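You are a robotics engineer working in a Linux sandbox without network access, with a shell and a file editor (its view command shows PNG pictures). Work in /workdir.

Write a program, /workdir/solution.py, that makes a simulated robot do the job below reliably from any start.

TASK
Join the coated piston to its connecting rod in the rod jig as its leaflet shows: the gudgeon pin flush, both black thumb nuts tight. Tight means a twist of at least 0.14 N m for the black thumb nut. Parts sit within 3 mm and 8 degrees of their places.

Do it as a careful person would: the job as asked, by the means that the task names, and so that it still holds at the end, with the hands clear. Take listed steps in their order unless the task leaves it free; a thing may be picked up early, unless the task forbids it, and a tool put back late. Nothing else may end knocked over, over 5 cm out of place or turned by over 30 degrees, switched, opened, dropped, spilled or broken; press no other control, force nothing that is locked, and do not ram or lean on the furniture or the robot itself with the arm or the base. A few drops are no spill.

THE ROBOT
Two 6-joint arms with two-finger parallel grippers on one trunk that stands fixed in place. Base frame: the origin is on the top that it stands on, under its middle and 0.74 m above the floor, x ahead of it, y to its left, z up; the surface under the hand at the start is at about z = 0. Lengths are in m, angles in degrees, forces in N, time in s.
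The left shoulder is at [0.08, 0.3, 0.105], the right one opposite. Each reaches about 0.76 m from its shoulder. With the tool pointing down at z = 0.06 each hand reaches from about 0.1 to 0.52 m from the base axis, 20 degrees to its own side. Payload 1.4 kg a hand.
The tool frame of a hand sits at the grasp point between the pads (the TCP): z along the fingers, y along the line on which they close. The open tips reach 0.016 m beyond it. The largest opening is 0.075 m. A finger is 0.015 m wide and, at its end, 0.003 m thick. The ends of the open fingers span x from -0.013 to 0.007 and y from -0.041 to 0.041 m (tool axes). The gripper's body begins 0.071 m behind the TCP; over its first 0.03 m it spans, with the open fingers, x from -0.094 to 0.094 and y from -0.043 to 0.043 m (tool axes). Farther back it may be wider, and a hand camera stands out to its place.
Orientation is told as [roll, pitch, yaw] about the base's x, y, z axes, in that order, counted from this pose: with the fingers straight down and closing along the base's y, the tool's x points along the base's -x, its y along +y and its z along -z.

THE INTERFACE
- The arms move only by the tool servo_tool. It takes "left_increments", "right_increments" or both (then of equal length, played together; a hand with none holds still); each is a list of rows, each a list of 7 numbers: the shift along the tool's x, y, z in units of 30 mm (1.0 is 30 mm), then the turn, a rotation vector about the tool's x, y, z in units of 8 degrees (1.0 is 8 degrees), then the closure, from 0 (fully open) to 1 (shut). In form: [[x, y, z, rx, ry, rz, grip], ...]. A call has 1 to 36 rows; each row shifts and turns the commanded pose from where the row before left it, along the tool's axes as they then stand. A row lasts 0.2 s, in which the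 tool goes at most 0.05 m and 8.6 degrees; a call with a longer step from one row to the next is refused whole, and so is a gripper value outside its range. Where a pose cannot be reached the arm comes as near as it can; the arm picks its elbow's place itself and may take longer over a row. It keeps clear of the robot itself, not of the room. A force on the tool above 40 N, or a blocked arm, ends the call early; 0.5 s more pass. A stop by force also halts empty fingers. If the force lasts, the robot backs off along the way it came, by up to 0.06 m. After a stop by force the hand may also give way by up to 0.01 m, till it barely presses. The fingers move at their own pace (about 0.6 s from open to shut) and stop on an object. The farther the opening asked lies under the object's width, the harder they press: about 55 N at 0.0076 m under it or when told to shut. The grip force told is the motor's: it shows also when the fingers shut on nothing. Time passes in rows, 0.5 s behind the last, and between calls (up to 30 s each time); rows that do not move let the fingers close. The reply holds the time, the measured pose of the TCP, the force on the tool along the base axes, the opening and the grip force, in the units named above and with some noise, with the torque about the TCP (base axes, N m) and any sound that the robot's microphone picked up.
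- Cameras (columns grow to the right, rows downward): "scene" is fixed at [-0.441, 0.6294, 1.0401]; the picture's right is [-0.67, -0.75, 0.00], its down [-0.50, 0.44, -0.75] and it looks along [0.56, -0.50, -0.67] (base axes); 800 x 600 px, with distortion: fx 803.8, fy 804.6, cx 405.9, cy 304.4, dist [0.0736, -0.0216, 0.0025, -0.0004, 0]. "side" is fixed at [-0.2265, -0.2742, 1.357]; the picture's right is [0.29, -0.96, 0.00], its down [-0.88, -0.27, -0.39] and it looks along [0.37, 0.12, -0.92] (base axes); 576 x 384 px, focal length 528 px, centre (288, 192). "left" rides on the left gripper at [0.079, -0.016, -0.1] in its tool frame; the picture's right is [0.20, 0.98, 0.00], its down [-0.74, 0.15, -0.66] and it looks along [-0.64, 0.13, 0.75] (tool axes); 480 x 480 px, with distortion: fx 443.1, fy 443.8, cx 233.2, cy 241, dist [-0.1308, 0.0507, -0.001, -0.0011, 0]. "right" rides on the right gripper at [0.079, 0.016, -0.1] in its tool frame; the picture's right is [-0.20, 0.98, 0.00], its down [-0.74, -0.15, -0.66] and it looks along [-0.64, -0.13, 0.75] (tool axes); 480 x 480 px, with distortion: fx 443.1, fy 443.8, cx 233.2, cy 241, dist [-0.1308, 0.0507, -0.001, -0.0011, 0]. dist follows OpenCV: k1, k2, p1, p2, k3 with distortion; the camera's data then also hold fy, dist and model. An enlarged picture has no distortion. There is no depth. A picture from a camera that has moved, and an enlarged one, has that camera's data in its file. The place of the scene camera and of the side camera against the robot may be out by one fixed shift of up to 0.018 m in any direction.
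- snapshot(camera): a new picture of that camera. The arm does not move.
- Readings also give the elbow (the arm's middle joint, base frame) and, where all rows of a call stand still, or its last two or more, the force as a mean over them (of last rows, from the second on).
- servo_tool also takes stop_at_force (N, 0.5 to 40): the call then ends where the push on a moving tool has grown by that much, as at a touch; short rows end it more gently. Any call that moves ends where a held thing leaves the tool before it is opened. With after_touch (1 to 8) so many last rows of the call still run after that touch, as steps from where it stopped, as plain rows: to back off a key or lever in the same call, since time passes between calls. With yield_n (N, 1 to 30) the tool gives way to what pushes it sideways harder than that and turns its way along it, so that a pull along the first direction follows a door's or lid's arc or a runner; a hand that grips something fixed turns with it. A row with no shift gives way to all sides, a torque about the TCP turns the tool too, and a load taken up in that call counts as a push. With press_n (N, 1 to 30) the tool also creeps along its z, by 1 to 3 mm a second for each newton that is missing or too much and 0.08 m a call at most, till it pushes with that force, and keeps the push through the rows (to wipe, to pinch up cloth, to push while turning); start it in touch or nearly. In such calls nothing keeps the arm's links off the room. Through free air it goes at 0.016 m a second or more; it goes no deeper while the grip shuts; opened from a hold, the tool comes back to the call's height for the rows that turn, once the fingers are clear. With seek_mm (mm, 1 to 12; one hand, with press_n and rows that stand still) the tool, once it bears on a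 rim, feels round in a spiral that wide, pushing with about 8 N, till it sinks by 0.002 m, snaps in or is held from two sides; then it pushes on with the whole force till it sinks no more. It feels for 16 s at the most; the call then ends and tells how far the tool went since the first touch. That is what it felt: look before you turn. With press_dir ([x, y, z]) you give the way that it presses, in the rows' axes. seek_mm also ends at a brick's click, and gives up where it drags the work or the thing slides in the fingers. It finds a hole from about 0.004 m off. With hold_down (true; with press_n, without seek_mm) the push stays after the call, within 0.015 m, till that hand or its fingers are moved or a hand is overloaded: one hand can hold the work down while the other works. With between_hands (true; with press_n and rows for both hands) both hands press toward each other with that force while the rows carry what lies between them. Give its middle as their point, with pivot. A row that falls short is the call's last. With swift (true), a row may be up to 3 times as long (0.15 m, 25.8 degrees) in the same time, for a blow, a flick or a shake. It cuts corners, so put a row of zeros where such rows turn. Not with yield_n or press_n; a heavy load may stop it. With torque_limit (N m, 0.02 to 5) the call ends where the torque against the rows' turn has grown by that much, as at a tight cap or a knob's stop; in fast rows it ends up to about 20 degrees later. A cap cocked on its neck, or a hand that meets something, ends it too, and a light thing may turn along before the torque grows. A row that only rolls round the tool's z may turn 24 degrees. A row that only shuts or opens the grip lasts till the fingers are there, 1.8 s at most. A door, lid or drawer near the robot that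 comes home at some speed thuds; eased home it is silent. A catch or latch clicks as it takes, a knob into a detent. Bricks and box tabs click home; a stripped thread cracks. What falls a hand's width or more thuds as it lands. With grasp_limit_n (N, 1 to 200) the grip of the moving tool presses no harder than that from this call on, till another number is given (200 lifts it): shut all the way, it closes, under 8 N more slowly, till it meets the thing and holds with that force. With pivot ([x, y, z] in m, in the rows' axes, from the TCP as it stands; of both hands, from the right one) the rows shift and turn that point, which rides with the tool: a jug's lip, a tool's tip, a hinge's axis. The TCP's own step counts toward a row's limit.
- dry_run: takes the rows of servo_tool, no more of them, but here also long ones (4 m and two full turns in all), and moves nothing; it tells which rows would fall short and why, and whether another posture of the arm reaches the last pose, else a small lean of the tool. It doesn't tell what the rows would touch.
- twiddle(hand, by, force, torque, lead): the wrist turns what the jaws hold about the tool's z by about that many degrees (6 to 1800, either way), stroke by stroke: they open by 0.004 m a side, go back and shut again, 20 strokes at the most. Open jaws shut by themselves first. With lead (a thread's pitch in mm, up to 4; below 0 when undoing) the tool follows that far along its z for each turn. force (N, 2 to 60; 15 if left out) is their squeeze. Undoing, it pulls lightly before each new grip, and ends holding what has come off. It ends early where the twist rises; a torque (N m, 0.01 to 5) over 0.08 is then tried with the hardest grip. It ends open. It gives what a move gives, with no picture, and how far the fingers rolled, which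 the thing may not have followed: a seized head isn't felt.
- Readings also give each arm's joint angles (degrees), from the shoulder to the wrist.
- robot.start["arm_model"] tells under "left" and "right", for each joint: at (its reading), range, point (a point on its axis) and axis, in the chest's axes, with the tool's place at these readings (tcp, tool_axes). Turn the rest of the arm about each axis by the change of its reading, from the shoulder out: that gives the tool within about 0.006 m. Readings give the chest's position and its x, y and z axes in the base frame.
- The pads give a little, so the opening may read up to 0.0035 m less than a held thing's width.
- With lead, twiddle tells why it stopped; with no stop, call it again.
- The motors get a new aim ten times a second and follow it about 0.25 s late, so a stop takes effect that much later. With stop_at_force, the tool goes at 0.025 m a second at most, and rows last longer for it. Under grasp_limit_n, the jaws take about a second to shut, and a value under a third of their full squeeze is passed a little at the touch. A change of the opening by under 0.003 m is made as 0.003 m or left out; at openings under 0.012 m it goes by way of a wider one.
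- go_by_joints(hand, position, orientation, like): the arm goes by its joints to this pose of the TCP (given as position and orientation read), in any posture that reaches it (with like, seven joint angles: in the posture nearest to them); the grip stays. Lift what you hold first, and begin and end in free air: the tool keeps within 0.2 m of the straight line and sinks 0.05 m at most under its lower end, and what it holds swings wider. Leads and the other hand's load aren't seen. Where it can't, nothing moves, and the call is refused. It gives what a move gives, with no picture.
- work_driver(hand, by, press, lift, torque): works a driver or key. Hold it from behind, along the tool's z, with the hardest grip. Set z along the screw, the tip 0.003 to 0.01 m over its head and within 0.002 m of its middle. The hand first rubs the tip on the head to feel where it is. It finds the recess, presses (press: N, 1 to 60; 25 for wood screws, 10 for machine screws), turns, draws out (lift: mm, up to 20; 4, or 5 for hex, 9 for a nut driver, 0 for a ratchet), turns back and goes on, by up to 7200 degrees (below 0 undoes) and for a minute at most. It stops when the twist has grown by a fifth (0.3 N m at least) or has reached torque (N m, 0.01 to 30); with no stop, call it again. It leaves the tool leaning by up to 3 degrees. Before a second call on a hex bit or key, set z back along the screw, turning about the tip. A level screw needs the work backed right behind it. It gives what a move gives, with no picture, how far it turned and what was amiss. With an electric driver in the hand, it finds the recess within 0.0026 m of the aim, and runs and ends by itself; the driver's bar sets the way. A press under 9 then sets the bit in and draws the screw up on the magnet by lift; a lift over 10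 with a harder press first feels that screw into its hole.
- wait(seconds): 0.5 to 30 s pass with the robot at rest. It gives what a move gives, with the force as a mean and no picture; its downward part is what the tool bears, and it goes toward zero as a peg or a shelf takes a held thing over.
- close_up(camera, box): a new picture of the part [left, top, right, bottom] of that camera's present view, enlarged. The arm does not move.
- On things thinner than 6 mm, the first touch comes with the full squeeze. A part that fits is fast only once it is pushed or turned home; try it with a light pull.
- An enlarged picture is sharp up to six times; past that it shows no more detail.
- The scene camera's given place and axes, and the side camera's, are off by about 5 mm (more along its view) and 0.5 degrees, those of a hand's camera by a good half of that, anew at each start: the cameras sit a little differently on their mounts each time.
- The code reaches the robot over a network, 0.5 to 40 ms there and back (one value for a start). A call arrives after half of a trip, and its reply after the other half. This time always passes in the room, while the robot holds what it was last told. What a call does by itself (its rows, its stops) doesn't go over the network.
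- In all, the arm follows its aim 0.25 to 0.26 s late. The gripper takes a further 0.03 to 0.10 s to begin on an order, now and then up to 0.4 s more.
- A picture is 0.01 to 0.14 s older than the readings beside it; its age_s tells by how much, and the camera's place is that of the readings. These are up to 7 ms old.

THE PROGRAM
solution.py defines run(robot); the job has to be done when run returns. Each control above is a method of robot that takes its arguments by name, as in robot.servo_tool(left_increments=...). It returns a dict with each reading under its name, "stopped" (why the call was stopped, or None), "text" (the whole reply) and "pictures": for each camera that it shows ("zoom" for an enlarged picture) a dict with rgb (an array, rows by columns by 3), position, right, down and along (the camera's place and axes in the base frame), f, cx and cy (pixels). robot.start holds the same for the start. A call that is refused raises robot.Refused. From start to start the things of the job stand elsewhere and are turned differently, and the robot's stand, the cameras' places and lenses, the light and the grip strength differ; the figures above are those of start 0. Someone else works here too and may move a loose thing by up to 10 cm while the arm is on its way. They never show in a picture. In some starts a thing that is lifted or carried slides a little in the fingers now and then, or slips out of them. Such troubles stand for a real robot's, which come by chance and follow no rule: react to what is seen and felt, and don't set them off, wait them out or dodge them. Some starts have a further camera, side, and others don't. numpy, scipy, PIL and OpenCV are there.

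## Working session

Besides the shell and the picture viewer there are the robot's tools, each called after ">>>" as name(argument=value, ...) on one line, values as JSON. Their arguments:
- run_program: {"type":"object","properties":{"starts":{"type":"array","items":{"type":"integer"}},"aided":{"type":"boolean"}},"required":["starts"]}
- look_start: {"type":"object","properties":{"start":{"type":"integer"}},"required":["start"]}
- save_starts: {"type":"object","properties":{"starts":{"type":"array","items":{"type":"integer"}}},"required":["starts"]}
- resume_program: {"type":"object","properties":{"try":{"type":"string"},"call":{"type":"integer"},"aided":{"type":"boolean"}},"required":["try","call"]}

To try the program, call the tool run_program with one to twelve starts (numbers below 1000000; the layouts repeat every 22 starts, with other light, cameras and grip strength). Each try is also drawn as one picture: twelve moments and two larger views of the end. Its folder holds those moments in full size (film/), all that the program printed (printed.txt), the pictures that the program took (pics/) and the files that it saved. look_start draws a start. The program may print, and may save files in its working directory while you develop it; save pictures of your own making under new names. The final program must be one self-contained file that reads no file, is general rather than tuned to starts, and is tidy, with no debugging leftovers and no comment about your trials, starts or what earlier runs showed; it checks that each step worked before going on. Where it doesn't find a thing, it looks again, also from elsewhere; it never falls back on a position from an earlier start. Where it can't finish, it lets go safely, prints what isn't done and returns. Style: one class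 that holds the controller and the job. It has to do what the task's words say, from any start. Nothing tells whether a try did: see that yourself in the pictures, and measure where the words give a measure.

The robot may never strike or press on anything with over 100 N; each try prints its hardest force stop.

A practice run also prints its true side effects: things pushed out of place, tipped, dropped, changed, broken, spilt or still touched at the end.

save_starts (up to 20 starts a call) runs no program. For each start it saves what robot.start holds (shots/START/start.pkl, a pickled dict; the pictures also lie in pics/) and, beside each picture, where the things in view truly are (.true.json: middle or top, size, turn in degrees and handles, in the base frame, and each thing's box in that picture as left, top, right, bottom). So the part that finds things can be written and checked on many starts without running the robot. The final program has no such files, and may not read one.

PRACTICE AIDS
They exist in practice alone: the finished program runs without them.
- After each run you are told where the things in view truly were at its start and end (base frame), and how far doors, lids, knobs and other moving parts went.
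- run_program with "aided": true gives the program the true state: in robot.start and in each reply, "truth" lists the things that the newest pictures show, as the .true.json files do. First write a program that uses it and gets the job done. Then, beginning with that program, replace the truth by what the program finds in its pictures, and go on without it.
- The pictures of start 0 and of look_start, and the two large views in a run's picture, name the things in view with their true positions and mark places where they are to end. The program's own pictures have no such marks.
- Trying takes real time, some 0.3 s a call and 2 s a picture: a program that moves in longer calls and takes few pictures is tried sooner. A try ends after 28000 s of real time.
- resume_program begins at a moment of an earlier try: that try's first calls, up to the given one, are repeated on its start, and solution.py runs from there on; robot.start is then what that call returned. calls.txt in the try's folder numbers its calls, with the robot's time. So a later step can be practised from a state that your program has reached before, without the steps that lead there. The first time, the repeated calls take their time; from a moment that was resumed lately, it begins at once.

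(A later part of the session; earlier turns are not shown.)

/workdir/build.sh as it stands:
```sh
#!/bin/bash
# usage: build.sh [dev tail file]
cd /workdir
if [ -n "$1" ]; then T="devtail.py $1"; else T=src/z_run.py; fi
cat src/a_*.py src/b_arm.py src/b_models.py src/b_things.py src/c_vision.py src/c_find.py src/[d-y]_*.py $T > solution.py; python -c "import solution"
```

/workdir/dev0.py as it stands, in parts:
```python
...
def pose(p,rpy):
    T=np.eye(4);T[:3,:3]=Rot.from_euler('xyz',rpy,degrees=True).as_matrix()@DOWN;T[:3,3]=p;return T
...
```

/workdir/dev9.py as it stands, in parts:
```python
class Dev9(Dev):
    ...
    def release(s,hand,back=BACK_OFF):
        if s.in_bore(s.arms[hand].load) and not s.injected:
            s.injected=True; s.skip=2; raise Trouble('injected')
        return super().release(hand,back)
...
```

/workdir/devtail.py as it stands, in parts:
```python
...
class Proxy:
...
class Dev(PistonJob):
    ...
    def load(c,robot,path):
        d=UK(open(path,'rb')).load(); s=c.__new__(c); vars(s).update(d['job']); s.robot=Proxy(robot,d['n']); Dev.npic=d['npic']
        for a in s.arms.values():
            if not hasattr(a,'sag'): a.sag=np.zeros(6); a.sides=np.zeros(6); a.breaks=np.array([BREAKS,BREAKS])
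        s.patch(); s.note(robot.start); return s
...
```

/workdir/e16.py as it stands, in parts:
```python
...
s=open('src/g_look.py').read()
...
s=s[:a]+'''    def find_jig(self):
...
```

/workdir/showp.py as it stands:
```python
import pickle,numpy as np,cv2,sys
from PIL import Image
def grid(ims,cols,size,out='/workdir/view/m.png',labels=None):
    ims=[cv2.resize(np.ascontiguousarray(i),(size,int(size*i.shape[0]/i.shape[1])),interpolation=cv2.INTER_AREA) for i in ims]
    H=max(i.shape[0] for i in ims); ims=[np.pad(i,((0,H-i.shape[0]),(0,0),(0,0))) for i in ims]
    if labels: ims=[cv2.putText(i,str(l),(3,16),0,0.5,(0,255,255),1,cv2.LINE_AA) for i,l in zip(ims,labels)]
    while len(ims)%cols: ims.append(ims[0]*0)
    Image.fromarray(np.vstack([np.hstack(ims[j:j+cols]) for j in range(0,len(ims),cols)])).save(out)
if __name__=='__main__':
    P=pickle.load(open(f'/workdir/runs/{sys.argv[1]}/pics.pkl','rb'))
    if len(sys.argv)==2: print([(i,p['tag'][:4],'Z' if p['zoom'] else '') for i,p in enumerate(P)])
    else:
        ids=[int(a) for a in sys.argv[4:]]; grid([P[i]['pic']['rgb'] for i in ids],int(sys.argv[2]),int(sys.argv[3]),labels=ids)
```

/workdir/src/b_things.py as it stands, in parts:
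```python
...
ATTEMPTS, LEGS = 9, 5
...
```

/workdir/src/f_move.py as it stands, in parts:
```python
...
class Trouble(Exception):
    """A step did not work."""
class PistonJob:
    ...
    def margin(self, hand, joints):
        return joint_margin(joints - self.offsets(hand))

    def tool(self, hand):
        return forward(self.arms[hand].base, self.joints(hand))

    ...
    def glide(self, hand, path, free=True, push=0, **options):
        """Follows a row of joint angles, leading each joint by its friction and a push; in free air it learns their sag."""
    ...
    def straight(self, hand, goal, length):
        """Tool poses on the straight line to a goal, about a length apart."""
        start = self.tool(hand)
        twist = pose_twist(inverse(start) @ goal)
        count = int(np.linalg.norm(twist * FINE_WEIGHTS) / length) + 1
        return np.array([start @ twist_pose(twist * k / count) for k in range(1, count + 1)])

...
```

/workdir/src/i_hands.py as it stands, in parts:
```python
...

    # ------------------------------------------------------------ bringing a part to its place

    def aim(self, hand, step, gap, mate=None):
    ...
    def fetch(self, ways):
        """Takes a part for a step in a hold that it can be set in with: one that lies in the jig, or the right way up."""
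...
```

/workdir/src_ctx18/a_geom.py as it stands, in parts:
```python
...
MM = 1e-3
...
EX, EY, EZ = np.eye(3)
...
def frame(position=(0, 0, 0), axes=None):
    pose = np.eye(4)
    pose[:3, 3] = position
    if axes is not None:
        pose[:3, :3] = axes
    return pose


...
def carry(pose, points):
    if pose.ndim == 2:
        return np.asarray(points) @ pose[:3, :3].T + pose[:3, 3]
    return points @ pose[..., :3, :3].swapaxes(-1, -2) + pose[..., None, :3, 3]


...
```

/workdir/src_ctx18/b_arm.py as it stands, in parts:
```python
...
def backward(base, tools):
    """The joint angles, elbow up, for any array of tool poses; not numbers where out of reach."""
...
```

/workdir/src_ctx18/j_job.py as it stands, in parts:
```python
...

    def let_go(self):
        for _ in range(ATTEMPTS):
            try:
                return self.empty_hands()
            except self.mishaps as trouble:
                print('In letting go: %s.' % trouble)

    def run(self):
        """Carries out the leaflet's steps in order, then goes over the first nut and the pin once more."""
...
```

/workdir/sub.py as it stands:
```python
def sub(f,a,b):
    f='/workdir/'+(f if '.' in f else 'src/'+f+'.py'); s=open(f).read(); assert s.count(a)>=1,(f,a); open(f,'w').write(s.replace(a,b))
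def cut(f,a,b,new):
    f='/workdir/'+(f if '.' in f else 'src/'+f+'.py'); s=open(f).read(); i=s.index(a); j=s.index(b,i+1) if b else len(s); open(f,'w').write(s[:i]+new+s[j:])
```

```bash
cd /workdir; ls runs/054_start123736 runs/054_start123736/film; ls runs/054_start123736/pics | wc -l; ls runs/054_start123736/pics | tail -4; wc -l runs/054_start123736/calls.txt; awk 'NR>1030' runs/054_start123736/calls.txt | cut -c1-140 | grep -v "servo_tool\|go_by" | head -150
```

```text
runs/054_start123736:
calls.txt
film
film.png
pics
printed.txt
solution.py

runs/054_start123736/film:
00_0s.png
01_53s.png
02_105s.png
03_242s.png
04_381s.png
05_590s.png
06_814s.png
07_1021s.png
08_1266s.png
09_1733s.png
10_2137s.png
11_2624s.png
1082
996_zoom.json
996_zoom.png
999_zoom.json
999_zoom.png
1592 runs/054_start123736/calls.txt
1032 1431.9 s snapshot
1033 1432.2 s close_up
1034 1432.3 s close_up
1042 1439.8 s close_up
1043 1440.1 s close_up
1045 1442.5 s close_up
1046 1442.9 s close_up
1048 1444.6 s close_up
1049 1445.0 s close_up
1053 1461.0 s snapshot
1054 1461.2 s close_up
1055 1461.4 s close_up
1057 1462.9 s close_up
1058 1463.1 s close_up
1064 1468.3 s close_up
1065 1468.6 s close_up
1067 1469.7 s close_up
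1068 1469.9 s close_up
1073 1473.8 s close_up
1074 1474.1 s close_up
1076 1475.2 s close_up
1077 1475.5 s close_up
1080 1481.1 s close_up
1081 1482.0 s close_up
1082 1482.6 s close_up
1083 1482.9 s close_up
1089 1498.1 s close_up
1091 1501.0 s close_up
1094 1504.4 s close_up
1097 1509.5 s close_up
1108 1533.0 s snapshot
1111 1542.4 s snapshot
1112 1542.6 s close_up
1113 1543.2 s close_up
1120 1559.8 s snapshot
1123 1567.5 s snapshot
1124 1568.7 s close_up
1127 1578.3 s snapshot
1128 1578.3 s close_up
1132 1588.0 s snapshot
1133 1589.7 s close_up
1134 1590.0 s close_up
1138 1602.1 s snapshot
1141 1607.1 s snapshot
1145 1618.9 s snapshot
1146 1620.4 s close_up
1149 1624.4 s snapshot
1152 1630.2 s snapshot
1157 1645.5 s snapshot
1160 1650.2 s snapshot
1163 1655.8 s snapshot
1166 1659.7 s snapshot
1169 1665.7 s snapshot
1172 1674.5 s snapshot
1173 1675.8 s close_up
1177 1687.4 s snapshot
1180 1692.5 s snapshot
1184 1703.7 s snapshot
1188 1715.1 s snapshot
1192 1725.6 s snapshot
1195 1731.3 s snapshot
1198 1738.5 s snapshot
1202 1752.7 s snapshot
1205 1757.0 s snapshot
1206 1758.4 s close_up
1207 1758.9 s close_up
1210 1764.0 s snapshot
1213 1771.8 s snapshot
1217 1782.5 s snapshot
1222 1793.6 s snapshot
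1225 1801.1 s snapshot
1230 1816.6 s snapshot
1233 1824.3 s snapshot
1234 1824.5 s close_up
1235 1825.2 s close_up
1242 1840.8 s snapshot
1245 1850.6 s snapshot
1246 1850.8 s close_up
1247 1851.3 s close_up
1255 1870.9 s close_up
1260 1882.3 s snapshot
1264 1894.9 s snapshot
1265 1895.1 s close_up
1266 1895.5 s close_up
1274 1916.3 s snapshot
1277 1920.9 s snapshot
1280 1925.6 s snapshot
1283 1933.9 s snapshot
1287 1946.2 s snapshot
1290 1951.6 s snapshot
1295 1965.4 s snapshot
1299 1980.0 s snapshot
1303 1992.4 s snapshot
1306 1998.8 s snapshot
1309 2004.2 s snapshot
1313 2016.2 s snapshot
1317 2031.9 s snapshot
1321 2045.7 s snapshot
1325 2058.0 s snapshot
1328 2066.4 s snapshot
1332 2079.8 s snapshot
1335 2087.5 s snapshot
1338 2096.5 s snapshot
1342 2107.0 s snapshot
1346 2116.8 s snapshot
1349 2123.7 s snapshot
1354 2136.8 s snapshot
1359 2151.7 s snapshot
1362 2162.2 s snapshot
1363 2162.5 s close_up
1364 2163.0 s close_up
1372 2183.4 s close_up
1374 2186.3 s close_up
1377 2189.7 s close_up
1388 2213.3 s snapshot
1391 2220.1 s snapshot
1392 2220.3 s close_up
1393 2221.2 s close_up
1400 2236.9 s snapshot
1403 2241.8 s snapshot
1406 2247.3 s snapshot
1409 2251.4 s snapshot
1412 2256.6 s snapshot
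1417 2269.5 s snapshot
1420 2273.9 s snapshot
1423 2277.9 s snapshot
1426 2283.0 s snapshot
1429 2288.7 s snapshot
1432 2295.7 s snapshot
1435 2303.7 s snapshot
1438 2308.6 s snapshot
1442 2319.8 s snapshot
1445 2325.7 s snapshot
1448 2332.2 s snapshot
1451 2338.6 s snapshot
1454 2345.6 s snapshot
1457 2354.2 s snapshot
1460 2362.2 s snapshot
1463 2368.9 s snapshot
1466 2375.5 s snapshot
1470 2386.4 s snapshot
1473 2392.7 s snapshot
1474 2394.1 s close_up
1479 2409.3 s snapshot
1482 2418.4 s snapshot
1483 2418.7 s close_up
1484 2419.2 s close_up
1492 2439.1 s close_up
1495 2443.1 s close_up
1503 2451.4 s close_up
```

View /workdir/runs/054_start123736/film.png

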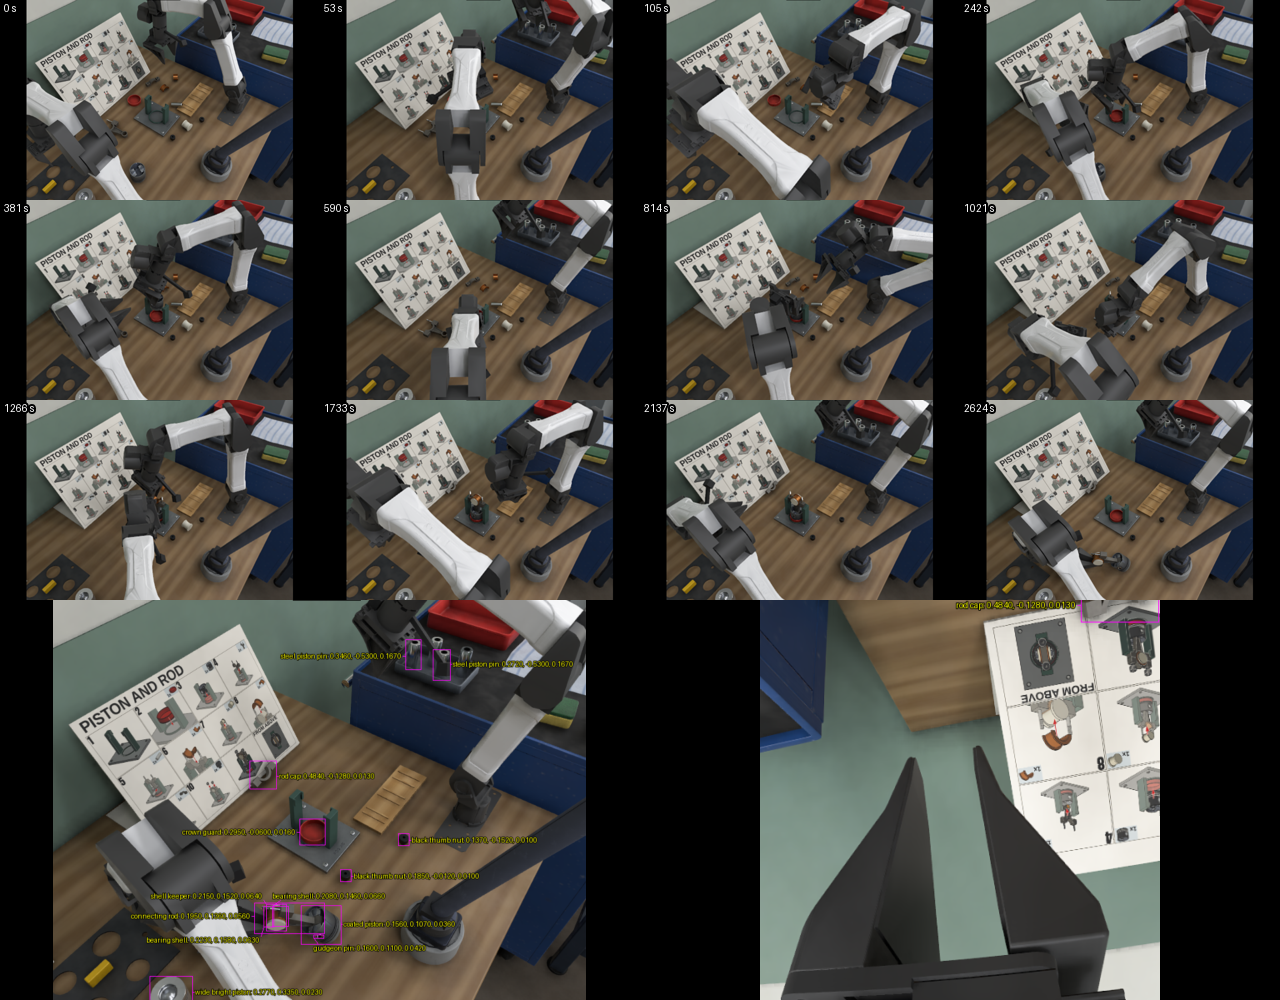

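```bash
cd /workdir && cat > t165.py <<'E'
import cv2,glob,json,numpy as np
from showp import grid
ims=[];lab=[]
for n in (1089,1091,1094,1097,1112,1124,1146,1173,1206,1255,1372,1374,1377,1474,1483,1492,1495,1503):
    f=glob.glob('runs/054_start123736/pics/%03d_*.png'%n)
    if f: ims.append(cv2.imread(f[0])[...,::-1].copy()); lab.append(str(n))
grid(ims,6,260,labels=lab)
E
timeout 60 python t165.py; awk 'NR>1083 && NR<1110 || NR>1366 && NR<1390 || NR>1470' runs/054_start123736/calls.txt | cut -c1-100 | head -120 | paste - - - 
```

```text
1084 1485.3 s go_by_joints	1085 1491.7 s servo_tool	1086 1492.8 s servo_tool
1087 1493.6 s go_by_joints	1088 1498.1 s servo_tool	1089 1498.1 s close_up
1090 1501.0 s servo_tool	1091 1501.0 s close_up	1092 1503.4 s servo_tool
1093 1504.3 s servo_tool	1094 1504.4 s close_up	1095 1506.1 s servo_tool
1096 1509.4 s servo_tool	1097 1509.5 s close_up	1098 1510.6 s go_by_joints
1099 1513.3 s servo_tool	1100 1514.1 s go_by_joints	1101 1517.0 s servo_tool
1102 1518.4 s servo_tool	1103 1522.5 s servo_tool	1104 1523.3 s go_by_joints
1105 1527.0 s servo_tool	1106 1529.8 s go_by_joints	1107 1533.0 s servo_tool
1108 1533.0 s snapshot	1109 1535.7 s go_by_joints	1367 2172.4 s go_by_joints
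1368 2175.5 s servo_tool	1369 2178.1 s servo_tool	1370 2178.9 s go_by_joints
1371 2183.4 s servo_tool	1372 2183.4 s close_up	1373 2186.3 s servo_tool
1374 2186.3 s close_up	1375 2188.8 s servo_tool	1376 2189.7 s servo_tool
1377 2189.7 s close_up	1378 2191.1 s servo_tool	1379 2192.4 s servo_tool
1380 2193.3 s servo_tool	1381 2195.8 s servo_tool	1382 2197.1 s servo_tool
1383 2201.2 s servo_tool	1384 2202.0 s go_by_joints	1385 2206.1 s servo_tool
1386 2209.4 s go_by_joints	1387 2213.3 s servo_tool	1388 2213.3 s snapshot
1389 2216.7 s go_by_joints	1471 2388.2 s go_by_joints	1472 2392.7 s servo_tool
1473 2392.7 s snapshot	1474 2394.1 s close_up	1475 2395.2 s go_by_joints
1476 2402.7 s servo_tool	1477 2405.9 s go_by_joints	1478 2409.3 s servo_tool
1479 2409.3 s snapshot	1480 2412.5 s go_by_joints	1481 2418.4 s servo_tool
1482 2418.4 s snapshot	1483 2418.7 s close_up	1484 2419.2 s close_up
1485 2420.6 s go_by_joints	1486 2426.6 s servo_tool	1487 2427.3 s go_by_joints
1488 2430.7 s servo_tool	1489 2432.9 s servo_tool	1490 2433.7 s go_by_joints
1491 2439.1 s servo_tool	1492 2439.1 s close_up	1493 2442.2 s servo_tool
1494 2443.1 s servo_tool	1495 2443.1 s close_up	1496 2445.4 s servo_tool
1497 2446.7 s servo_tool	1498 2447.7 s servo_tool	1499 2448.6 s servo_tool
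1500 2449.5 s servo_tool	1501 2450.4 s servo_tool	1502 2451.3 s servo_tool
1503 2451.4 s close_up	1504 2453.1 s servo_tool	1505 2454.0 s servo_tool
1506 2455.3 s servo_tool	1507 2456.3 s servo_tool	1508 2458.5 s servo_tool
1509 2459.8 s servo_tool	1510 2464.0 s servo_tool	1511 2464.8 s go_by_joints
1512 2470.1 s servo_tool	1513 2473.6 s go_by_joints	1514 2476.6 s servo_tool
1515 2476.6 s snapshot	1516 2479.9 s go_by_joints	1517 2485.3 s servo_tool
1518 2485.3 s snapshot	1519 2485.5 s close_up	1520 2486.2 s close_up
1521 2487.6 s go_by_joints	1522 2492.9 s servo_tool	1523 2493.6 s go_by_joints
1524 2496.6 s servo_tool	1525 2499.0 s servo_tool	1526 2499.8 s go_by_joints
1527 2507.6 s servo_tool	1528 2509.7 s servo_tool	1529 2509.7 s close_up
1530 2512.9 s servo_tool	1531 2513.8 s servo_tool	1532 2513.8 s close_up
1533 2516.3 s servo_tool	1534 2517.2 s servo_tool	1535 2518.2 s servo_tool
1536 2519.2 s servo_tool	1537 2520.5 s servo_tool	1538 2520.5 s close_up
1539 2522.1 s servo_tool	1540 2523.5 s servo_tool	1541 2524.4 s servo_tool
```

View /workdir/view/m.png

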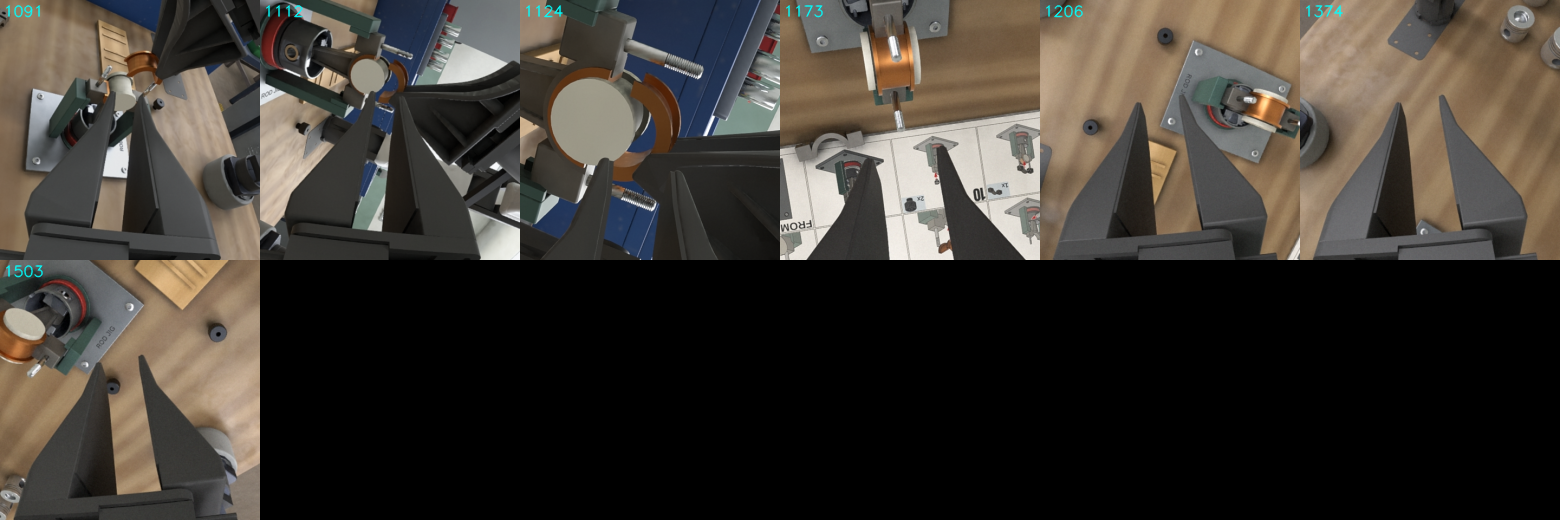

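```bash
cd /workdir && cat > t165.py <<'E'
import cv2,glob,json,numpy as np,os
from showp import grid
F=sorted((int(os.path.basename(f).split('_')[0]),f) for f in glob.glob('runs/054_start123736/pics/*_zoom.png'))
F=[x for x in F if x[0]>1150]; print(len(F)); F=F[:4]+F[-44:]
grid([cv2.imread(f)[...,::-1].copy() for n,f in F],8,200,labels=[str(n) for n,f in F])
E
timeout 60 python t165.py
```

```text
53
```

View /workdir/view/m.png

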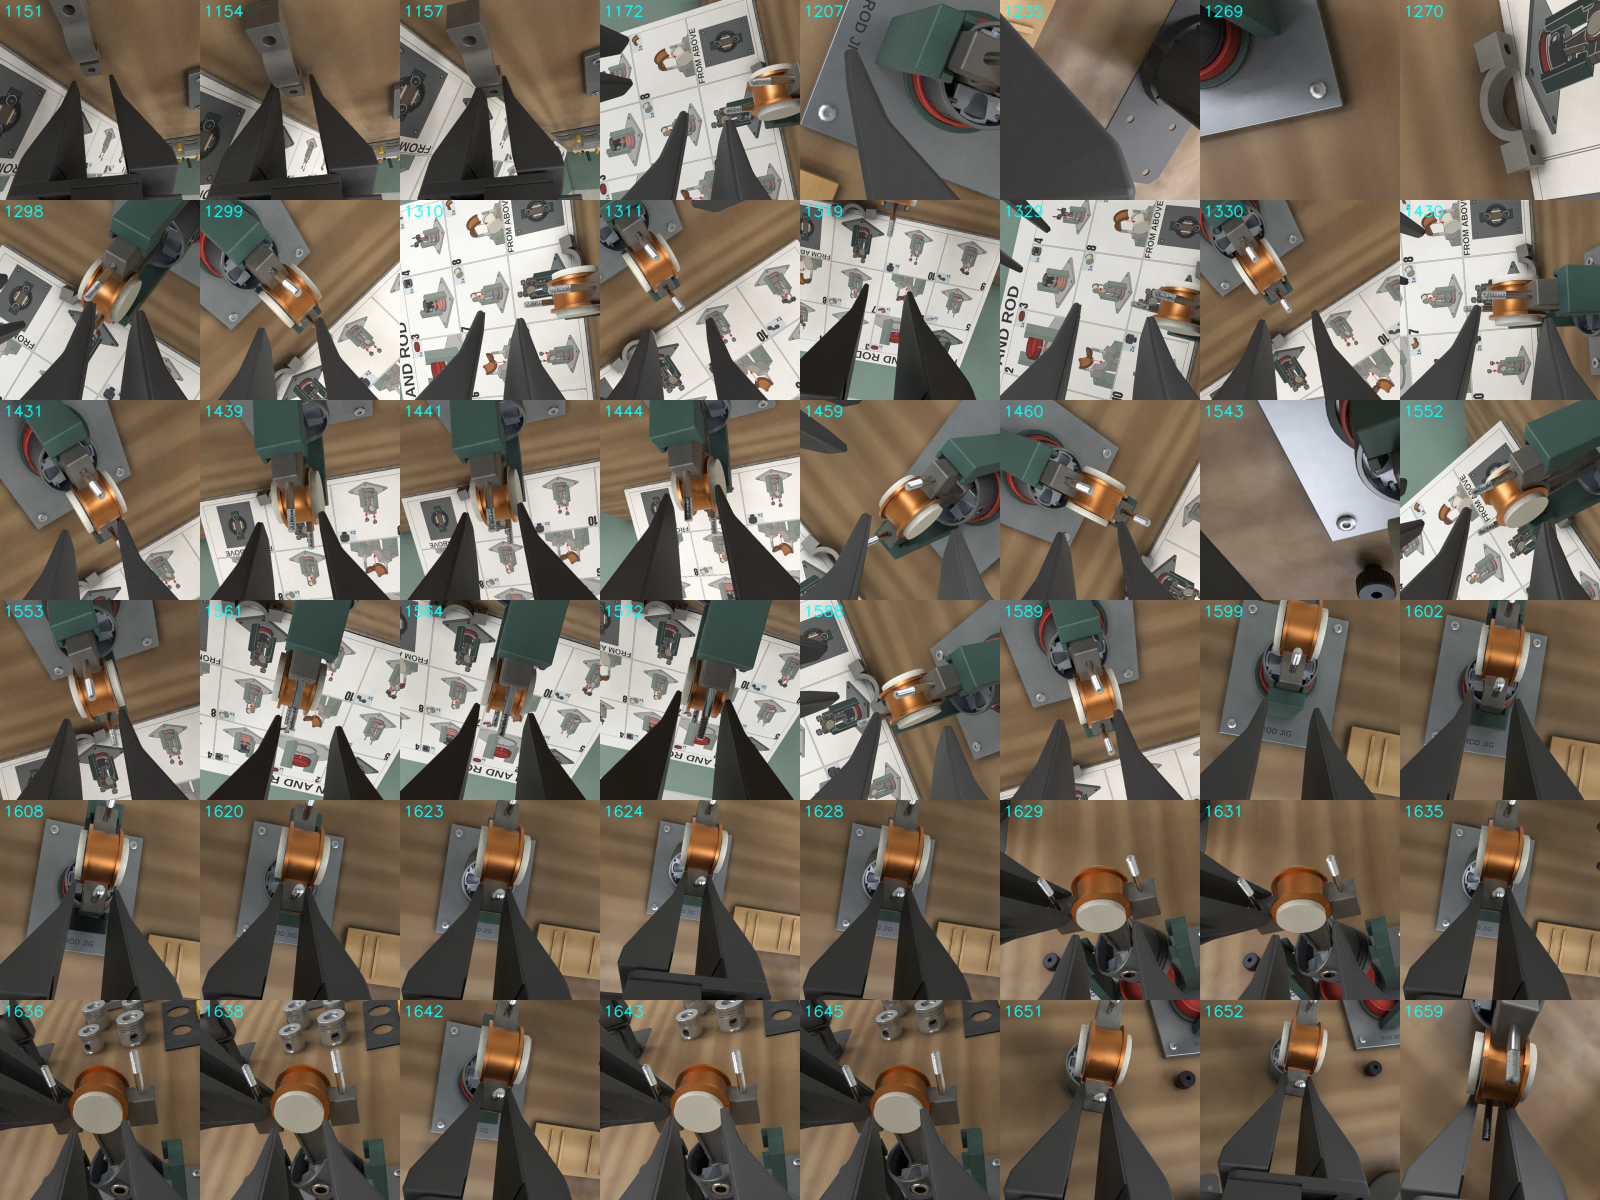

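```bash
cd /workdir && cat > e62.py <<'E'
from sub import *
sub('i_hands',"""    # ------------------------------------------------------------ bringing a part to its place
""","""    def abandon(self, hand):
        \"\"\"Lowers a load that has no better place till it rests on something, and lets it go there.\"\"\"
        arm = self.arms[hand]
        height = carry(arm.load.pose, arm.load.shape.points)[:, 2].min()
        path = backward(arm.base, self.straight(hand, frame(-height * EZ) @ self.tool(hand), 4 * MM))
        path = path[np.logical_and.accumulate(self.margin(hand, path) > -3)]
        if len(path):
            self.glide(hand, path, False, stop_at_force=8)
        self.release(hand)

    # ------------------------------------------------------------ bringing a part to its place
""")
sub('j_job',"""    def let_go(self):
        for _ in range(ATTEMPTS):
            try:
""","""    def let_go(self):
        \"\"\"Empties and parks the hands. A load that three tries have not put back is set down where it is.\"\"\"
        for attempt in range(ATTEMPTS):
            try:
                for hand, arm in self.arms.items():
                    if arm.load and attempt > 2:
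                        self.abandon(hand)
""")
E
python e62.py && cat > dev10.py <<'E'
class Dev10(Dev):
    def do(s,ways):
        s.fetch(ways); return False
    def lay_down(s,hand): raise Trouble('forced')
    def abandon(s,hand):
        p=s.arms[hand].load; print('abandon from',p.pose[:3,3]*1e3); super().abandon(hand); print('released at',p.pose[:3,3]*1e3,s.readings[hand+'_grip_width'])
@guarded
def run(robot,box):
    j=Dev10(Proxy(robot)); box.append(j); j.run()
E
./build.sh dev10.py
```

```text
(no output)
```

>>> run_program(starts=[123736])

```text
start 123736: the program ran to its end; ended at 165 s after 79 calls; force stops 0; side effects: none; picture: runs/055_start123736/film.png
truly, at the start (base frame, m): 
truly, at the end (base frame, m): 
In letting go: forced.
In letting go: forced.
In letting go: forced.
abandon from [433.21 -81.91  36.62]
released at [433.61 -81.14   1.95] 0.0637
Not done: cup, piston, rod, gudgeon pin, lower shell, journal, upper shell, cap, near nut, far nut.
cpu 27
```

```bash
cd /workdir && ./build.sh && awk 'length>125' solution.py | wc -l && cp solution.py final_056.py && diff final_054.py solution.py; wc solution.py; python -c "import ast;ast.parse(open('solution.py').read())"; grep -nE "truth|open\(|pickle|imwrite|DEBUG|dev" solution.py | head
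```

```text
0
2131a2132,2141
>     def abandon(self, hand):
>         """Lowers a load that has no better place till it rests on something, and lets it go there."""
>         arm = self.arms[hand]
>         height = carry(arm.load.pose, arm.load.shape.points)[:, 2].min()
>         path = backward(arm.base, self.straight(hand, frame(-height * EZ) @ self.tool(hand), 4 * MM))
>         path = path[np.logical_and.accumulate(self.margin(hand, path) > -3)]
>         if len(path):
>             self.glide(hand, path, False, stop_at_force=8)
>         self.release(hand)
> 
2627c2637,2638
<         for _ in range(ATTEMPTS):
---
>         """Empties and parks the hands. A load that three tries have not put back is set down where it is."""
>         for attempt in range(ATTEMPTS):
2628a2640,2642
>                 for hand, arm in self.arms.items():
>                     if arm.load and attempt > 2:
>                         self.abandon(hand)
  2665  17660 145196 solution.py
```

>>> run_program(starts=[637558,548772,226176,95741,617487,436045,214584,664355])

```text
start 637558: the program ran to its end; ended at 2148 s after 1380 calls; force stops 0; side effects: none; picture: runs/056_start637558/film.png
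truly, at the start (base frame, m): 
truly, at the end (base frame, m): crown guard middle [0.344, -0.11, 0.016], turned -102.0 degrees; coated piston middle [0.344, -0.11, 0.034], turned -1.0 degrees; connecting rod middle [0.345, -0.11, 0.086], turned -179.0 degrees; gudgeon pin middle [0.344, -0.109, 0.04], turned -1.0 degrees; bearing shell middle [0.346, -0.109, 0.103], turned -180.0 degrees; shell keeper middle [0.346, -0.11, 0.112], turned 0.0 degrees; bearing shell middle [0.346, -0.11, 0.123], turned -179.0 degrees; rod cap middle [0.346, -0.11, 0.125], turned 1.0 degrees; black thumb nut middle [0.375, -0.11, 0.139], turned 174.0 degrees; black thumb nut middle [0.319, -0.11, 0.14], turned 102.0 degrees; wide bright piston middle [0.327, 0.285, 0.023], turned 10.0 degrees; narrow bright piston middle [0.245, 0.285, 0.02], turned -20.0 degrees; narrow bright piston middle [0.327, 0.38, 0.02], turned -130.0 degrees; wide bright piston middle [0.245, 0.38, 0.023], turned -65.0 degrees; ribbed parts rest middle [0.265, -0.31, 0.005], turned -90.0 degrees; steel piston pin middle [0.322, -0.58, 0.167], turned 0.0 degrees
The piston is on its rod: the pin is flush and both nuts are tight.

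start 548772: the program ran to its end; ended at 2483 s after 1714 calls; force stops 0; side effects: none; picture: runs/056_start548772/film.png
truly, at the start (base frame, m): 
truly, at the end (base frame, m): crown guard middle [0.295, -0.06, 0.016], turned -98.0 degrees; coated piston middle [0.295, -0.06, 0.034], turned -1.0 degrees; connecting rod middle [0.296, -0.06, 0.086], turned -179.0 degrees; gudgeon pin middle [0.295, -0.059, 0.04], turned 0.0 degrees; bearing shell middle [0.296, -0.06, 0.103], turned 1.0 degrees; shell keeper middle [0.296, -0.06, 0.112], turned 1.0 degrees; bearing shell middle [0.296, -0.06, 0.123], turned -180.0 degrees; rod cap middle [0.296, -0.06, 0.125], turned 0.0 degrees; black thumb nut middle [0.324, -0.06, 0.14], turned -152.0 degrees; black thumb nut middle [0.268, -0.06, 0.14], turned 146.0 degrees; wide bright piston middle [0.277, 0.335, 0.023], turned 10.0 degrees; steel piston pin middle [0.272, -0.53, 0.167], turned 0.0 degrees; steel piston pin middle [0.346, -0.53, 0.167], turned 0.0 degrees; narrow bright piston middle [0.195, 0.335, 0.02], turned -20.0 degrees; ribbed parts rest middle [0.215, -0.26, 0.005], turned -90.0 degrees; narrow bright piston middle [0.277, 0.43, 0.02], turned -130.0 degrees
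At the rod: the rod has slid in the fingers.
The piston is on its rod: the pin is flush and both nuts are tight.

start 226176: the program ran to its end; ended at 2250 s after 1549 calls; force stops 0; side effects: none; picture: runs/056_start226176/film.png
truly, at the start (base frame, m): 
truly, at the end (base frame, m): crown guard middle [0.345, -0.21, 0.016], turned -40.0 degrees; coated piston middle [0.345, -0.21, 0.034], turned -1.0 degrees; connecting rod middle [0.345, -0.21, 0.086], turned -179.0 degrees; gudgeon pin middle [0.345, -0.21, 0.04], turned -1.0 degrees; bearing shell middle [0.345, -0.21, 0.103], turned 1.0 degrees; shell keeper middle [0.345, -0.21, 0.112], turned 1.0 degrees; bearing shell middle [0.345, -0.21, 0.123], turned -178.0 degrees; rod cap middle [0.345, -0.21, 0.125], turned -178.0 degrees; black thumb nut middle [0.318, -0.21, 0.14], turned 85.0 degrees; black thumb nut middle [0.374, -0.21, 0.14], turned 74.0 degrees; wide bright piston middle [0.245, 0.28, 0.023], turned -65.0 degrees; narrow bright piston middle [0.327, 0.28, 0.02], turned -130.0 degrees; wide bright piston middle [0.327, 0.185, 0.023], turned 10.0 degrees; narrow bright piston middle [0.245, 0.185, 0.02], turned -20.0 degrees; ribbed parts rest middle [0.26, -0.421, 0.005], turned -93.0 degrees; marking pallet middle [0.345, 0.46, 0.045], turned -90.0 degrees
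The piston is on its rod: the pin is flush and both nuts are tight.

start 95741: the program ran to its end; ended at 2153 s after 1380 calls; force stops 0; side effects: none; picture: runs/056_start95741/film.png
truly, at the start (base frame, m): 
truly, at the end (base frame, m): crown guard middle [0.295, -0.11, 0.015], turned -122.0 degrees; coated piston middle [0.295, -0.11, 0.033], turned -180.0 degrees; connecting rod middle [0.295, -0.11, 0.086], turned 180.0 degrees; gudgeon pin middle [0.295, -0.11, 0.04], turned -180.0 degrees; bearing shell middle [0.296, -0.11, 0.103], turned 180.0 degrees; shell keeper middle [0.296, -0.111, 0.112], turned 0.0 degrees; bearing shell middle [0.296, -0.111, 0.123], turned 179.0 degrees; rod cap middle [0.296, -0.11, 0.125], turned 179.0 degrees; black thumb nut middle [0.324, -0.111, 0.139], turned 28.0 degrees; black thumb nut middle [0.268, -0.11, 0.14], turned 134.0 degrees; wide bright piston middle [0.277, 0.285, 0.023], turned 10.0 degrees; narrow bright piston middle [0.195, 0.285, 0.02], turned -20.0 degrees; mask plate middle [0.407, 0.322, 0.013], turned -90.0 degrees; ribbed parts rest middle [0.215, -0.31, 0.005], turned -90.0 degrees; steel piston pin middle [0.346, -0.58, 0.167], turned 0.0 degrees; steel piston pin middle [0.272, -0.58, 0.167], turned 0.0 degrees
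At the gudgeon pin: the pin does not lie as it seemed to.
The piston is on its rod: the pin is flush and both nuts are tight.

start 617487: the program ran to its end; ended at 2316 s after 1583 calls; force stops 0; side effects: none; picture: runs/056_start617487/film.png
truly, at the start (base frame, m): 
truly, at the end (base frame, m): crown guard middle [0.295, -0.06, 0.016], turned 125.0 degrees; coated piston middle [0.295, -0.06, 0.034], turned 0.0 degrees; connecting rod middle [0.295, -0.06, 0.086], turned -179.0 degrees; gudgeon pin middle [0.295, -0.06, 0.04], turned 180.0 degrees; bearing shell middle [0.294, -0.06, 0.103], turned 1.0 degrees; shell keeper middle [0.294, -0.06, 0.112], turned 1.0 degrees; bearing shell middle [0.294, -0.06, 0.123], turned -179.0 degrees; rod cap middle [0.294, -0.06, 0.125], turned 1.0 degrees; black thumb nut middle [0.322, -0.06, 0.14], turned -167.0 degrees; black thumb nut middle [0.266, -0.06, 0.139], turned -70.0 degrees; wide bright piston middle [0.277, 0.335, 0.023], turned 10.0 degrees; steel piston pin middle [0.272, -0.53, 0.167], turned 0.0 degrees; steel piston pin middle [0.346, -0.53, 0.167], turned 0.0 degrees; narrow bright piston middle [0.195, 0.335, 0.02], turned -20.0 degrees; ribbed parts rest middle [0.215, -0.26, 0.005], turned -90.0 degrees; narrow bright piston middle [0.277, 0.43, 0.02], turned -130.0 degrees
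At the gudgeon pin: the pin is not in the hand.
The piston is on its rod: the pin is flush and both nuts are tight.

start 436045: the program ran to its end; ended at 2278 s after 1473 calls; force stops 0; side effects: none; picture: runs/056_start436045/film.png
truly, at the start (base frame, m): 
truly, at the end (base frame, m): crown guard middle [0.345, -0.21, 0.016], turned -149.0 degrees; coated piston middle [0.345, -0.21, 0.034], turned 0.0 degrees; connecting rod middle [0.346, -0.21, 0.086], turned 180.0 degrees; gudgeon pin middle [0.345, -0.211, 0.04], turned -180.0 degrees; bearing shell middle [0.346, -0.211, 0.103], turned 180.0 degrees; shell keeper middle [0.346, -0.211, 0.113], turned 0.0 degrees; bearing shell middle [0.345, -0.211, 0.123], turned 0.0 degrees; rod cap middle [0.346, -0.21, 0.125], turned 0.0 degrees; black thumb nut middle [0.374, -0.21, 0.139], turned -104.0 degrees; black thumb nut middle [0.318, -0.21, 0.14], turned -76.0 degrees; narrow bright piston middle [0.327, 0.28, 0.02], turned -130.0 degrees; wide bright piston middle [0.245, 0.28, 0.023], turned -65.0 degrees; wide bright piston middle [0.327, 0.185, 0.023], turned 10.0 degrees; narrow bright piston middle [0.245, 0.185, 0.02], turned -20.0 degrees; ribbed parts rest middle [0.265, -0.41, 0.005], turned -90.0 degrees; marking pallet middle [0.345, 0.46, 0.045], turned -90.0 degrees
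The piston is on its rod: the pin is flush and both nuts are tight.

start 214584: the program ran to its end; ended at 2182 s after 1415 calls; force stops 0; side effects: none; picture: runs/056_start214584/film.png
truly, at the start (base frame, m): 
truly, at the end (base frame, m): crown guard middle [0.345, -0.21, 0.016], turned 91.0 degrees; coated piston middle [0.345, -0.21, 0.034], turned 180.0 degrees; connecting rod middle [0.345, -0.21, 0.086], turned -180.0 degrees; gudgeon pin middle [0.345, -0.21, 0.04], turned 0.0 degrees; bearing shell middle [0.346, -0.21, 0.103], turned 0.0 degrees; shell keeper middle [0.346, -0.21, 0.112], turned -180.0 degrees; bearing shell middle [0.346, -0.21, 0.123], turned 0.0 degrees; rod cap middle [0.345, -0.211, 0.125], turned 0.0 degrees; black thumb nut middle [0.318, -0.21, 0.14], turned -125.0 degrees; black thumb nut middle [0.374, -0.21, 0.139], turned 85.0 degrees; wide bright piston middle [0.245, 0.28, 0.023], turned -65.0 degrees; narrow bright piston middle [0.327, 0.28, 0.02], turned -130.0 degrees; wide bright piston middle [0.327, 0.185, 0.023], turned 10.0 degrees; narrow bright piston middle [0.245, 0.185, 0.02], turned -20.0 degrees; ribbed parts rest middle [0.265, -0.41, 0.005], turned -90.0 degrees; marking pallet middle [0.345, 0.46, 0.045], turned -90.0 degrees
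At the gudgeon pin: the pin is not where it was.
At the upper shell: the shell is not where it was.
The piston is on its rod: the pin is flush and both nuts are tight.

start 664355: the program ran to its end; ended at 2164 s after 1425 calls; force stops 0; side effects: none; picture: runs/056_start664355/film.png
truly, at the start (base frame, m): 
truly, at the end (base frame, m): crown guard middle [0.345, -0.21, 0.016], turned -134.0 degrees; coated piston middle [0.345, -0.21, 0.034], turned 0.0 degrees; connecting rod middle [0.345, -0.21, 0.086], turned -180.0 degrees; gudgeon pin middle [0.345, -0.21, 0.04], turned -1.0 degrees; bearing shell middle [0.346, -0.21, 0.103], turned -180.0 degrees; shell keeper middle [0.346, -0.211, 0.112], turned 0.0 degrees; bearing shell middle [0.346, -0.21, 0.123], turned -179.0 degrees; rod cap middle [0.345, -0.21, 0.125], turned -180.0 degrees; black thumb nut middle [0.318, -0.21, 0.14], turned 180.0 degrees; black thumb nut middle [0.374, -0.21, 0.139], turned -9.0 degrees; wide bright piston middle [0.245, 0.28, 0.023], turned -65.0 degrees; narrow bright piston middle [0.327, 0.28, 0.02], turned -130.0 degrees; wide bright piston middle [0.327, 0.185, 0.023], turned 10.0 degrees; narrow bright piston middle [0.245, 0.185, 0.02], turned -20.0 degrees; ribbed parts rest middle [0.265, -0.41, 0.005], turned -90.0 degrees; marking pallet middle [0.345, 0.46, 0.045], turned -90.0 degrees
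At the rod: the rod is not in the hand.
The piston is on its rod: the pin is flush and both nuts are tight.
```

```bash
cd /workdir && cat t140.py | head -30; python t140.py 056 2>&1 | tail -3; ls runs/056_start637558 runs/056_start637558/film | head -40
```

```text
import sys,glob,os
from PIL import Image, ImageDraw
run=sys.argv[1]
dirs=sorted(glob.glob('runs/%s_start*'%run))
W=320
m=Image.new('RGB',(W*4,W*((len(dirs)+3)//4)))
for i,d in enumerate(dirs):
    z=sorted(glob.glob(d+'/pics/*_zoom.png'),key=lambda p:int(os.path.basename(p).split('_')[0]))
    im=Image.open(z[-3]).convert('RGB').resize((W,W),Image.LANCZOS)
    ImageDraw.Draw(im).text((4,4),d.split('start')[1],fill=(255,255,0))
    m.paste(im,(i%4*W,i//4*W))
m.save('view/m.png')
runs/056_start637558:
calls.txt
film
film.png
pics
printed.txt
solution.py

runs/056_start637558/film:
00_0s.png
01_55s.png
02_127s.png
03_221s.png
04_346s.png
05_530s.png
06_733s.png
07_953s.png
08_1177s.png
09_1456s.png
10_1794s.png
11_2148s.png
```

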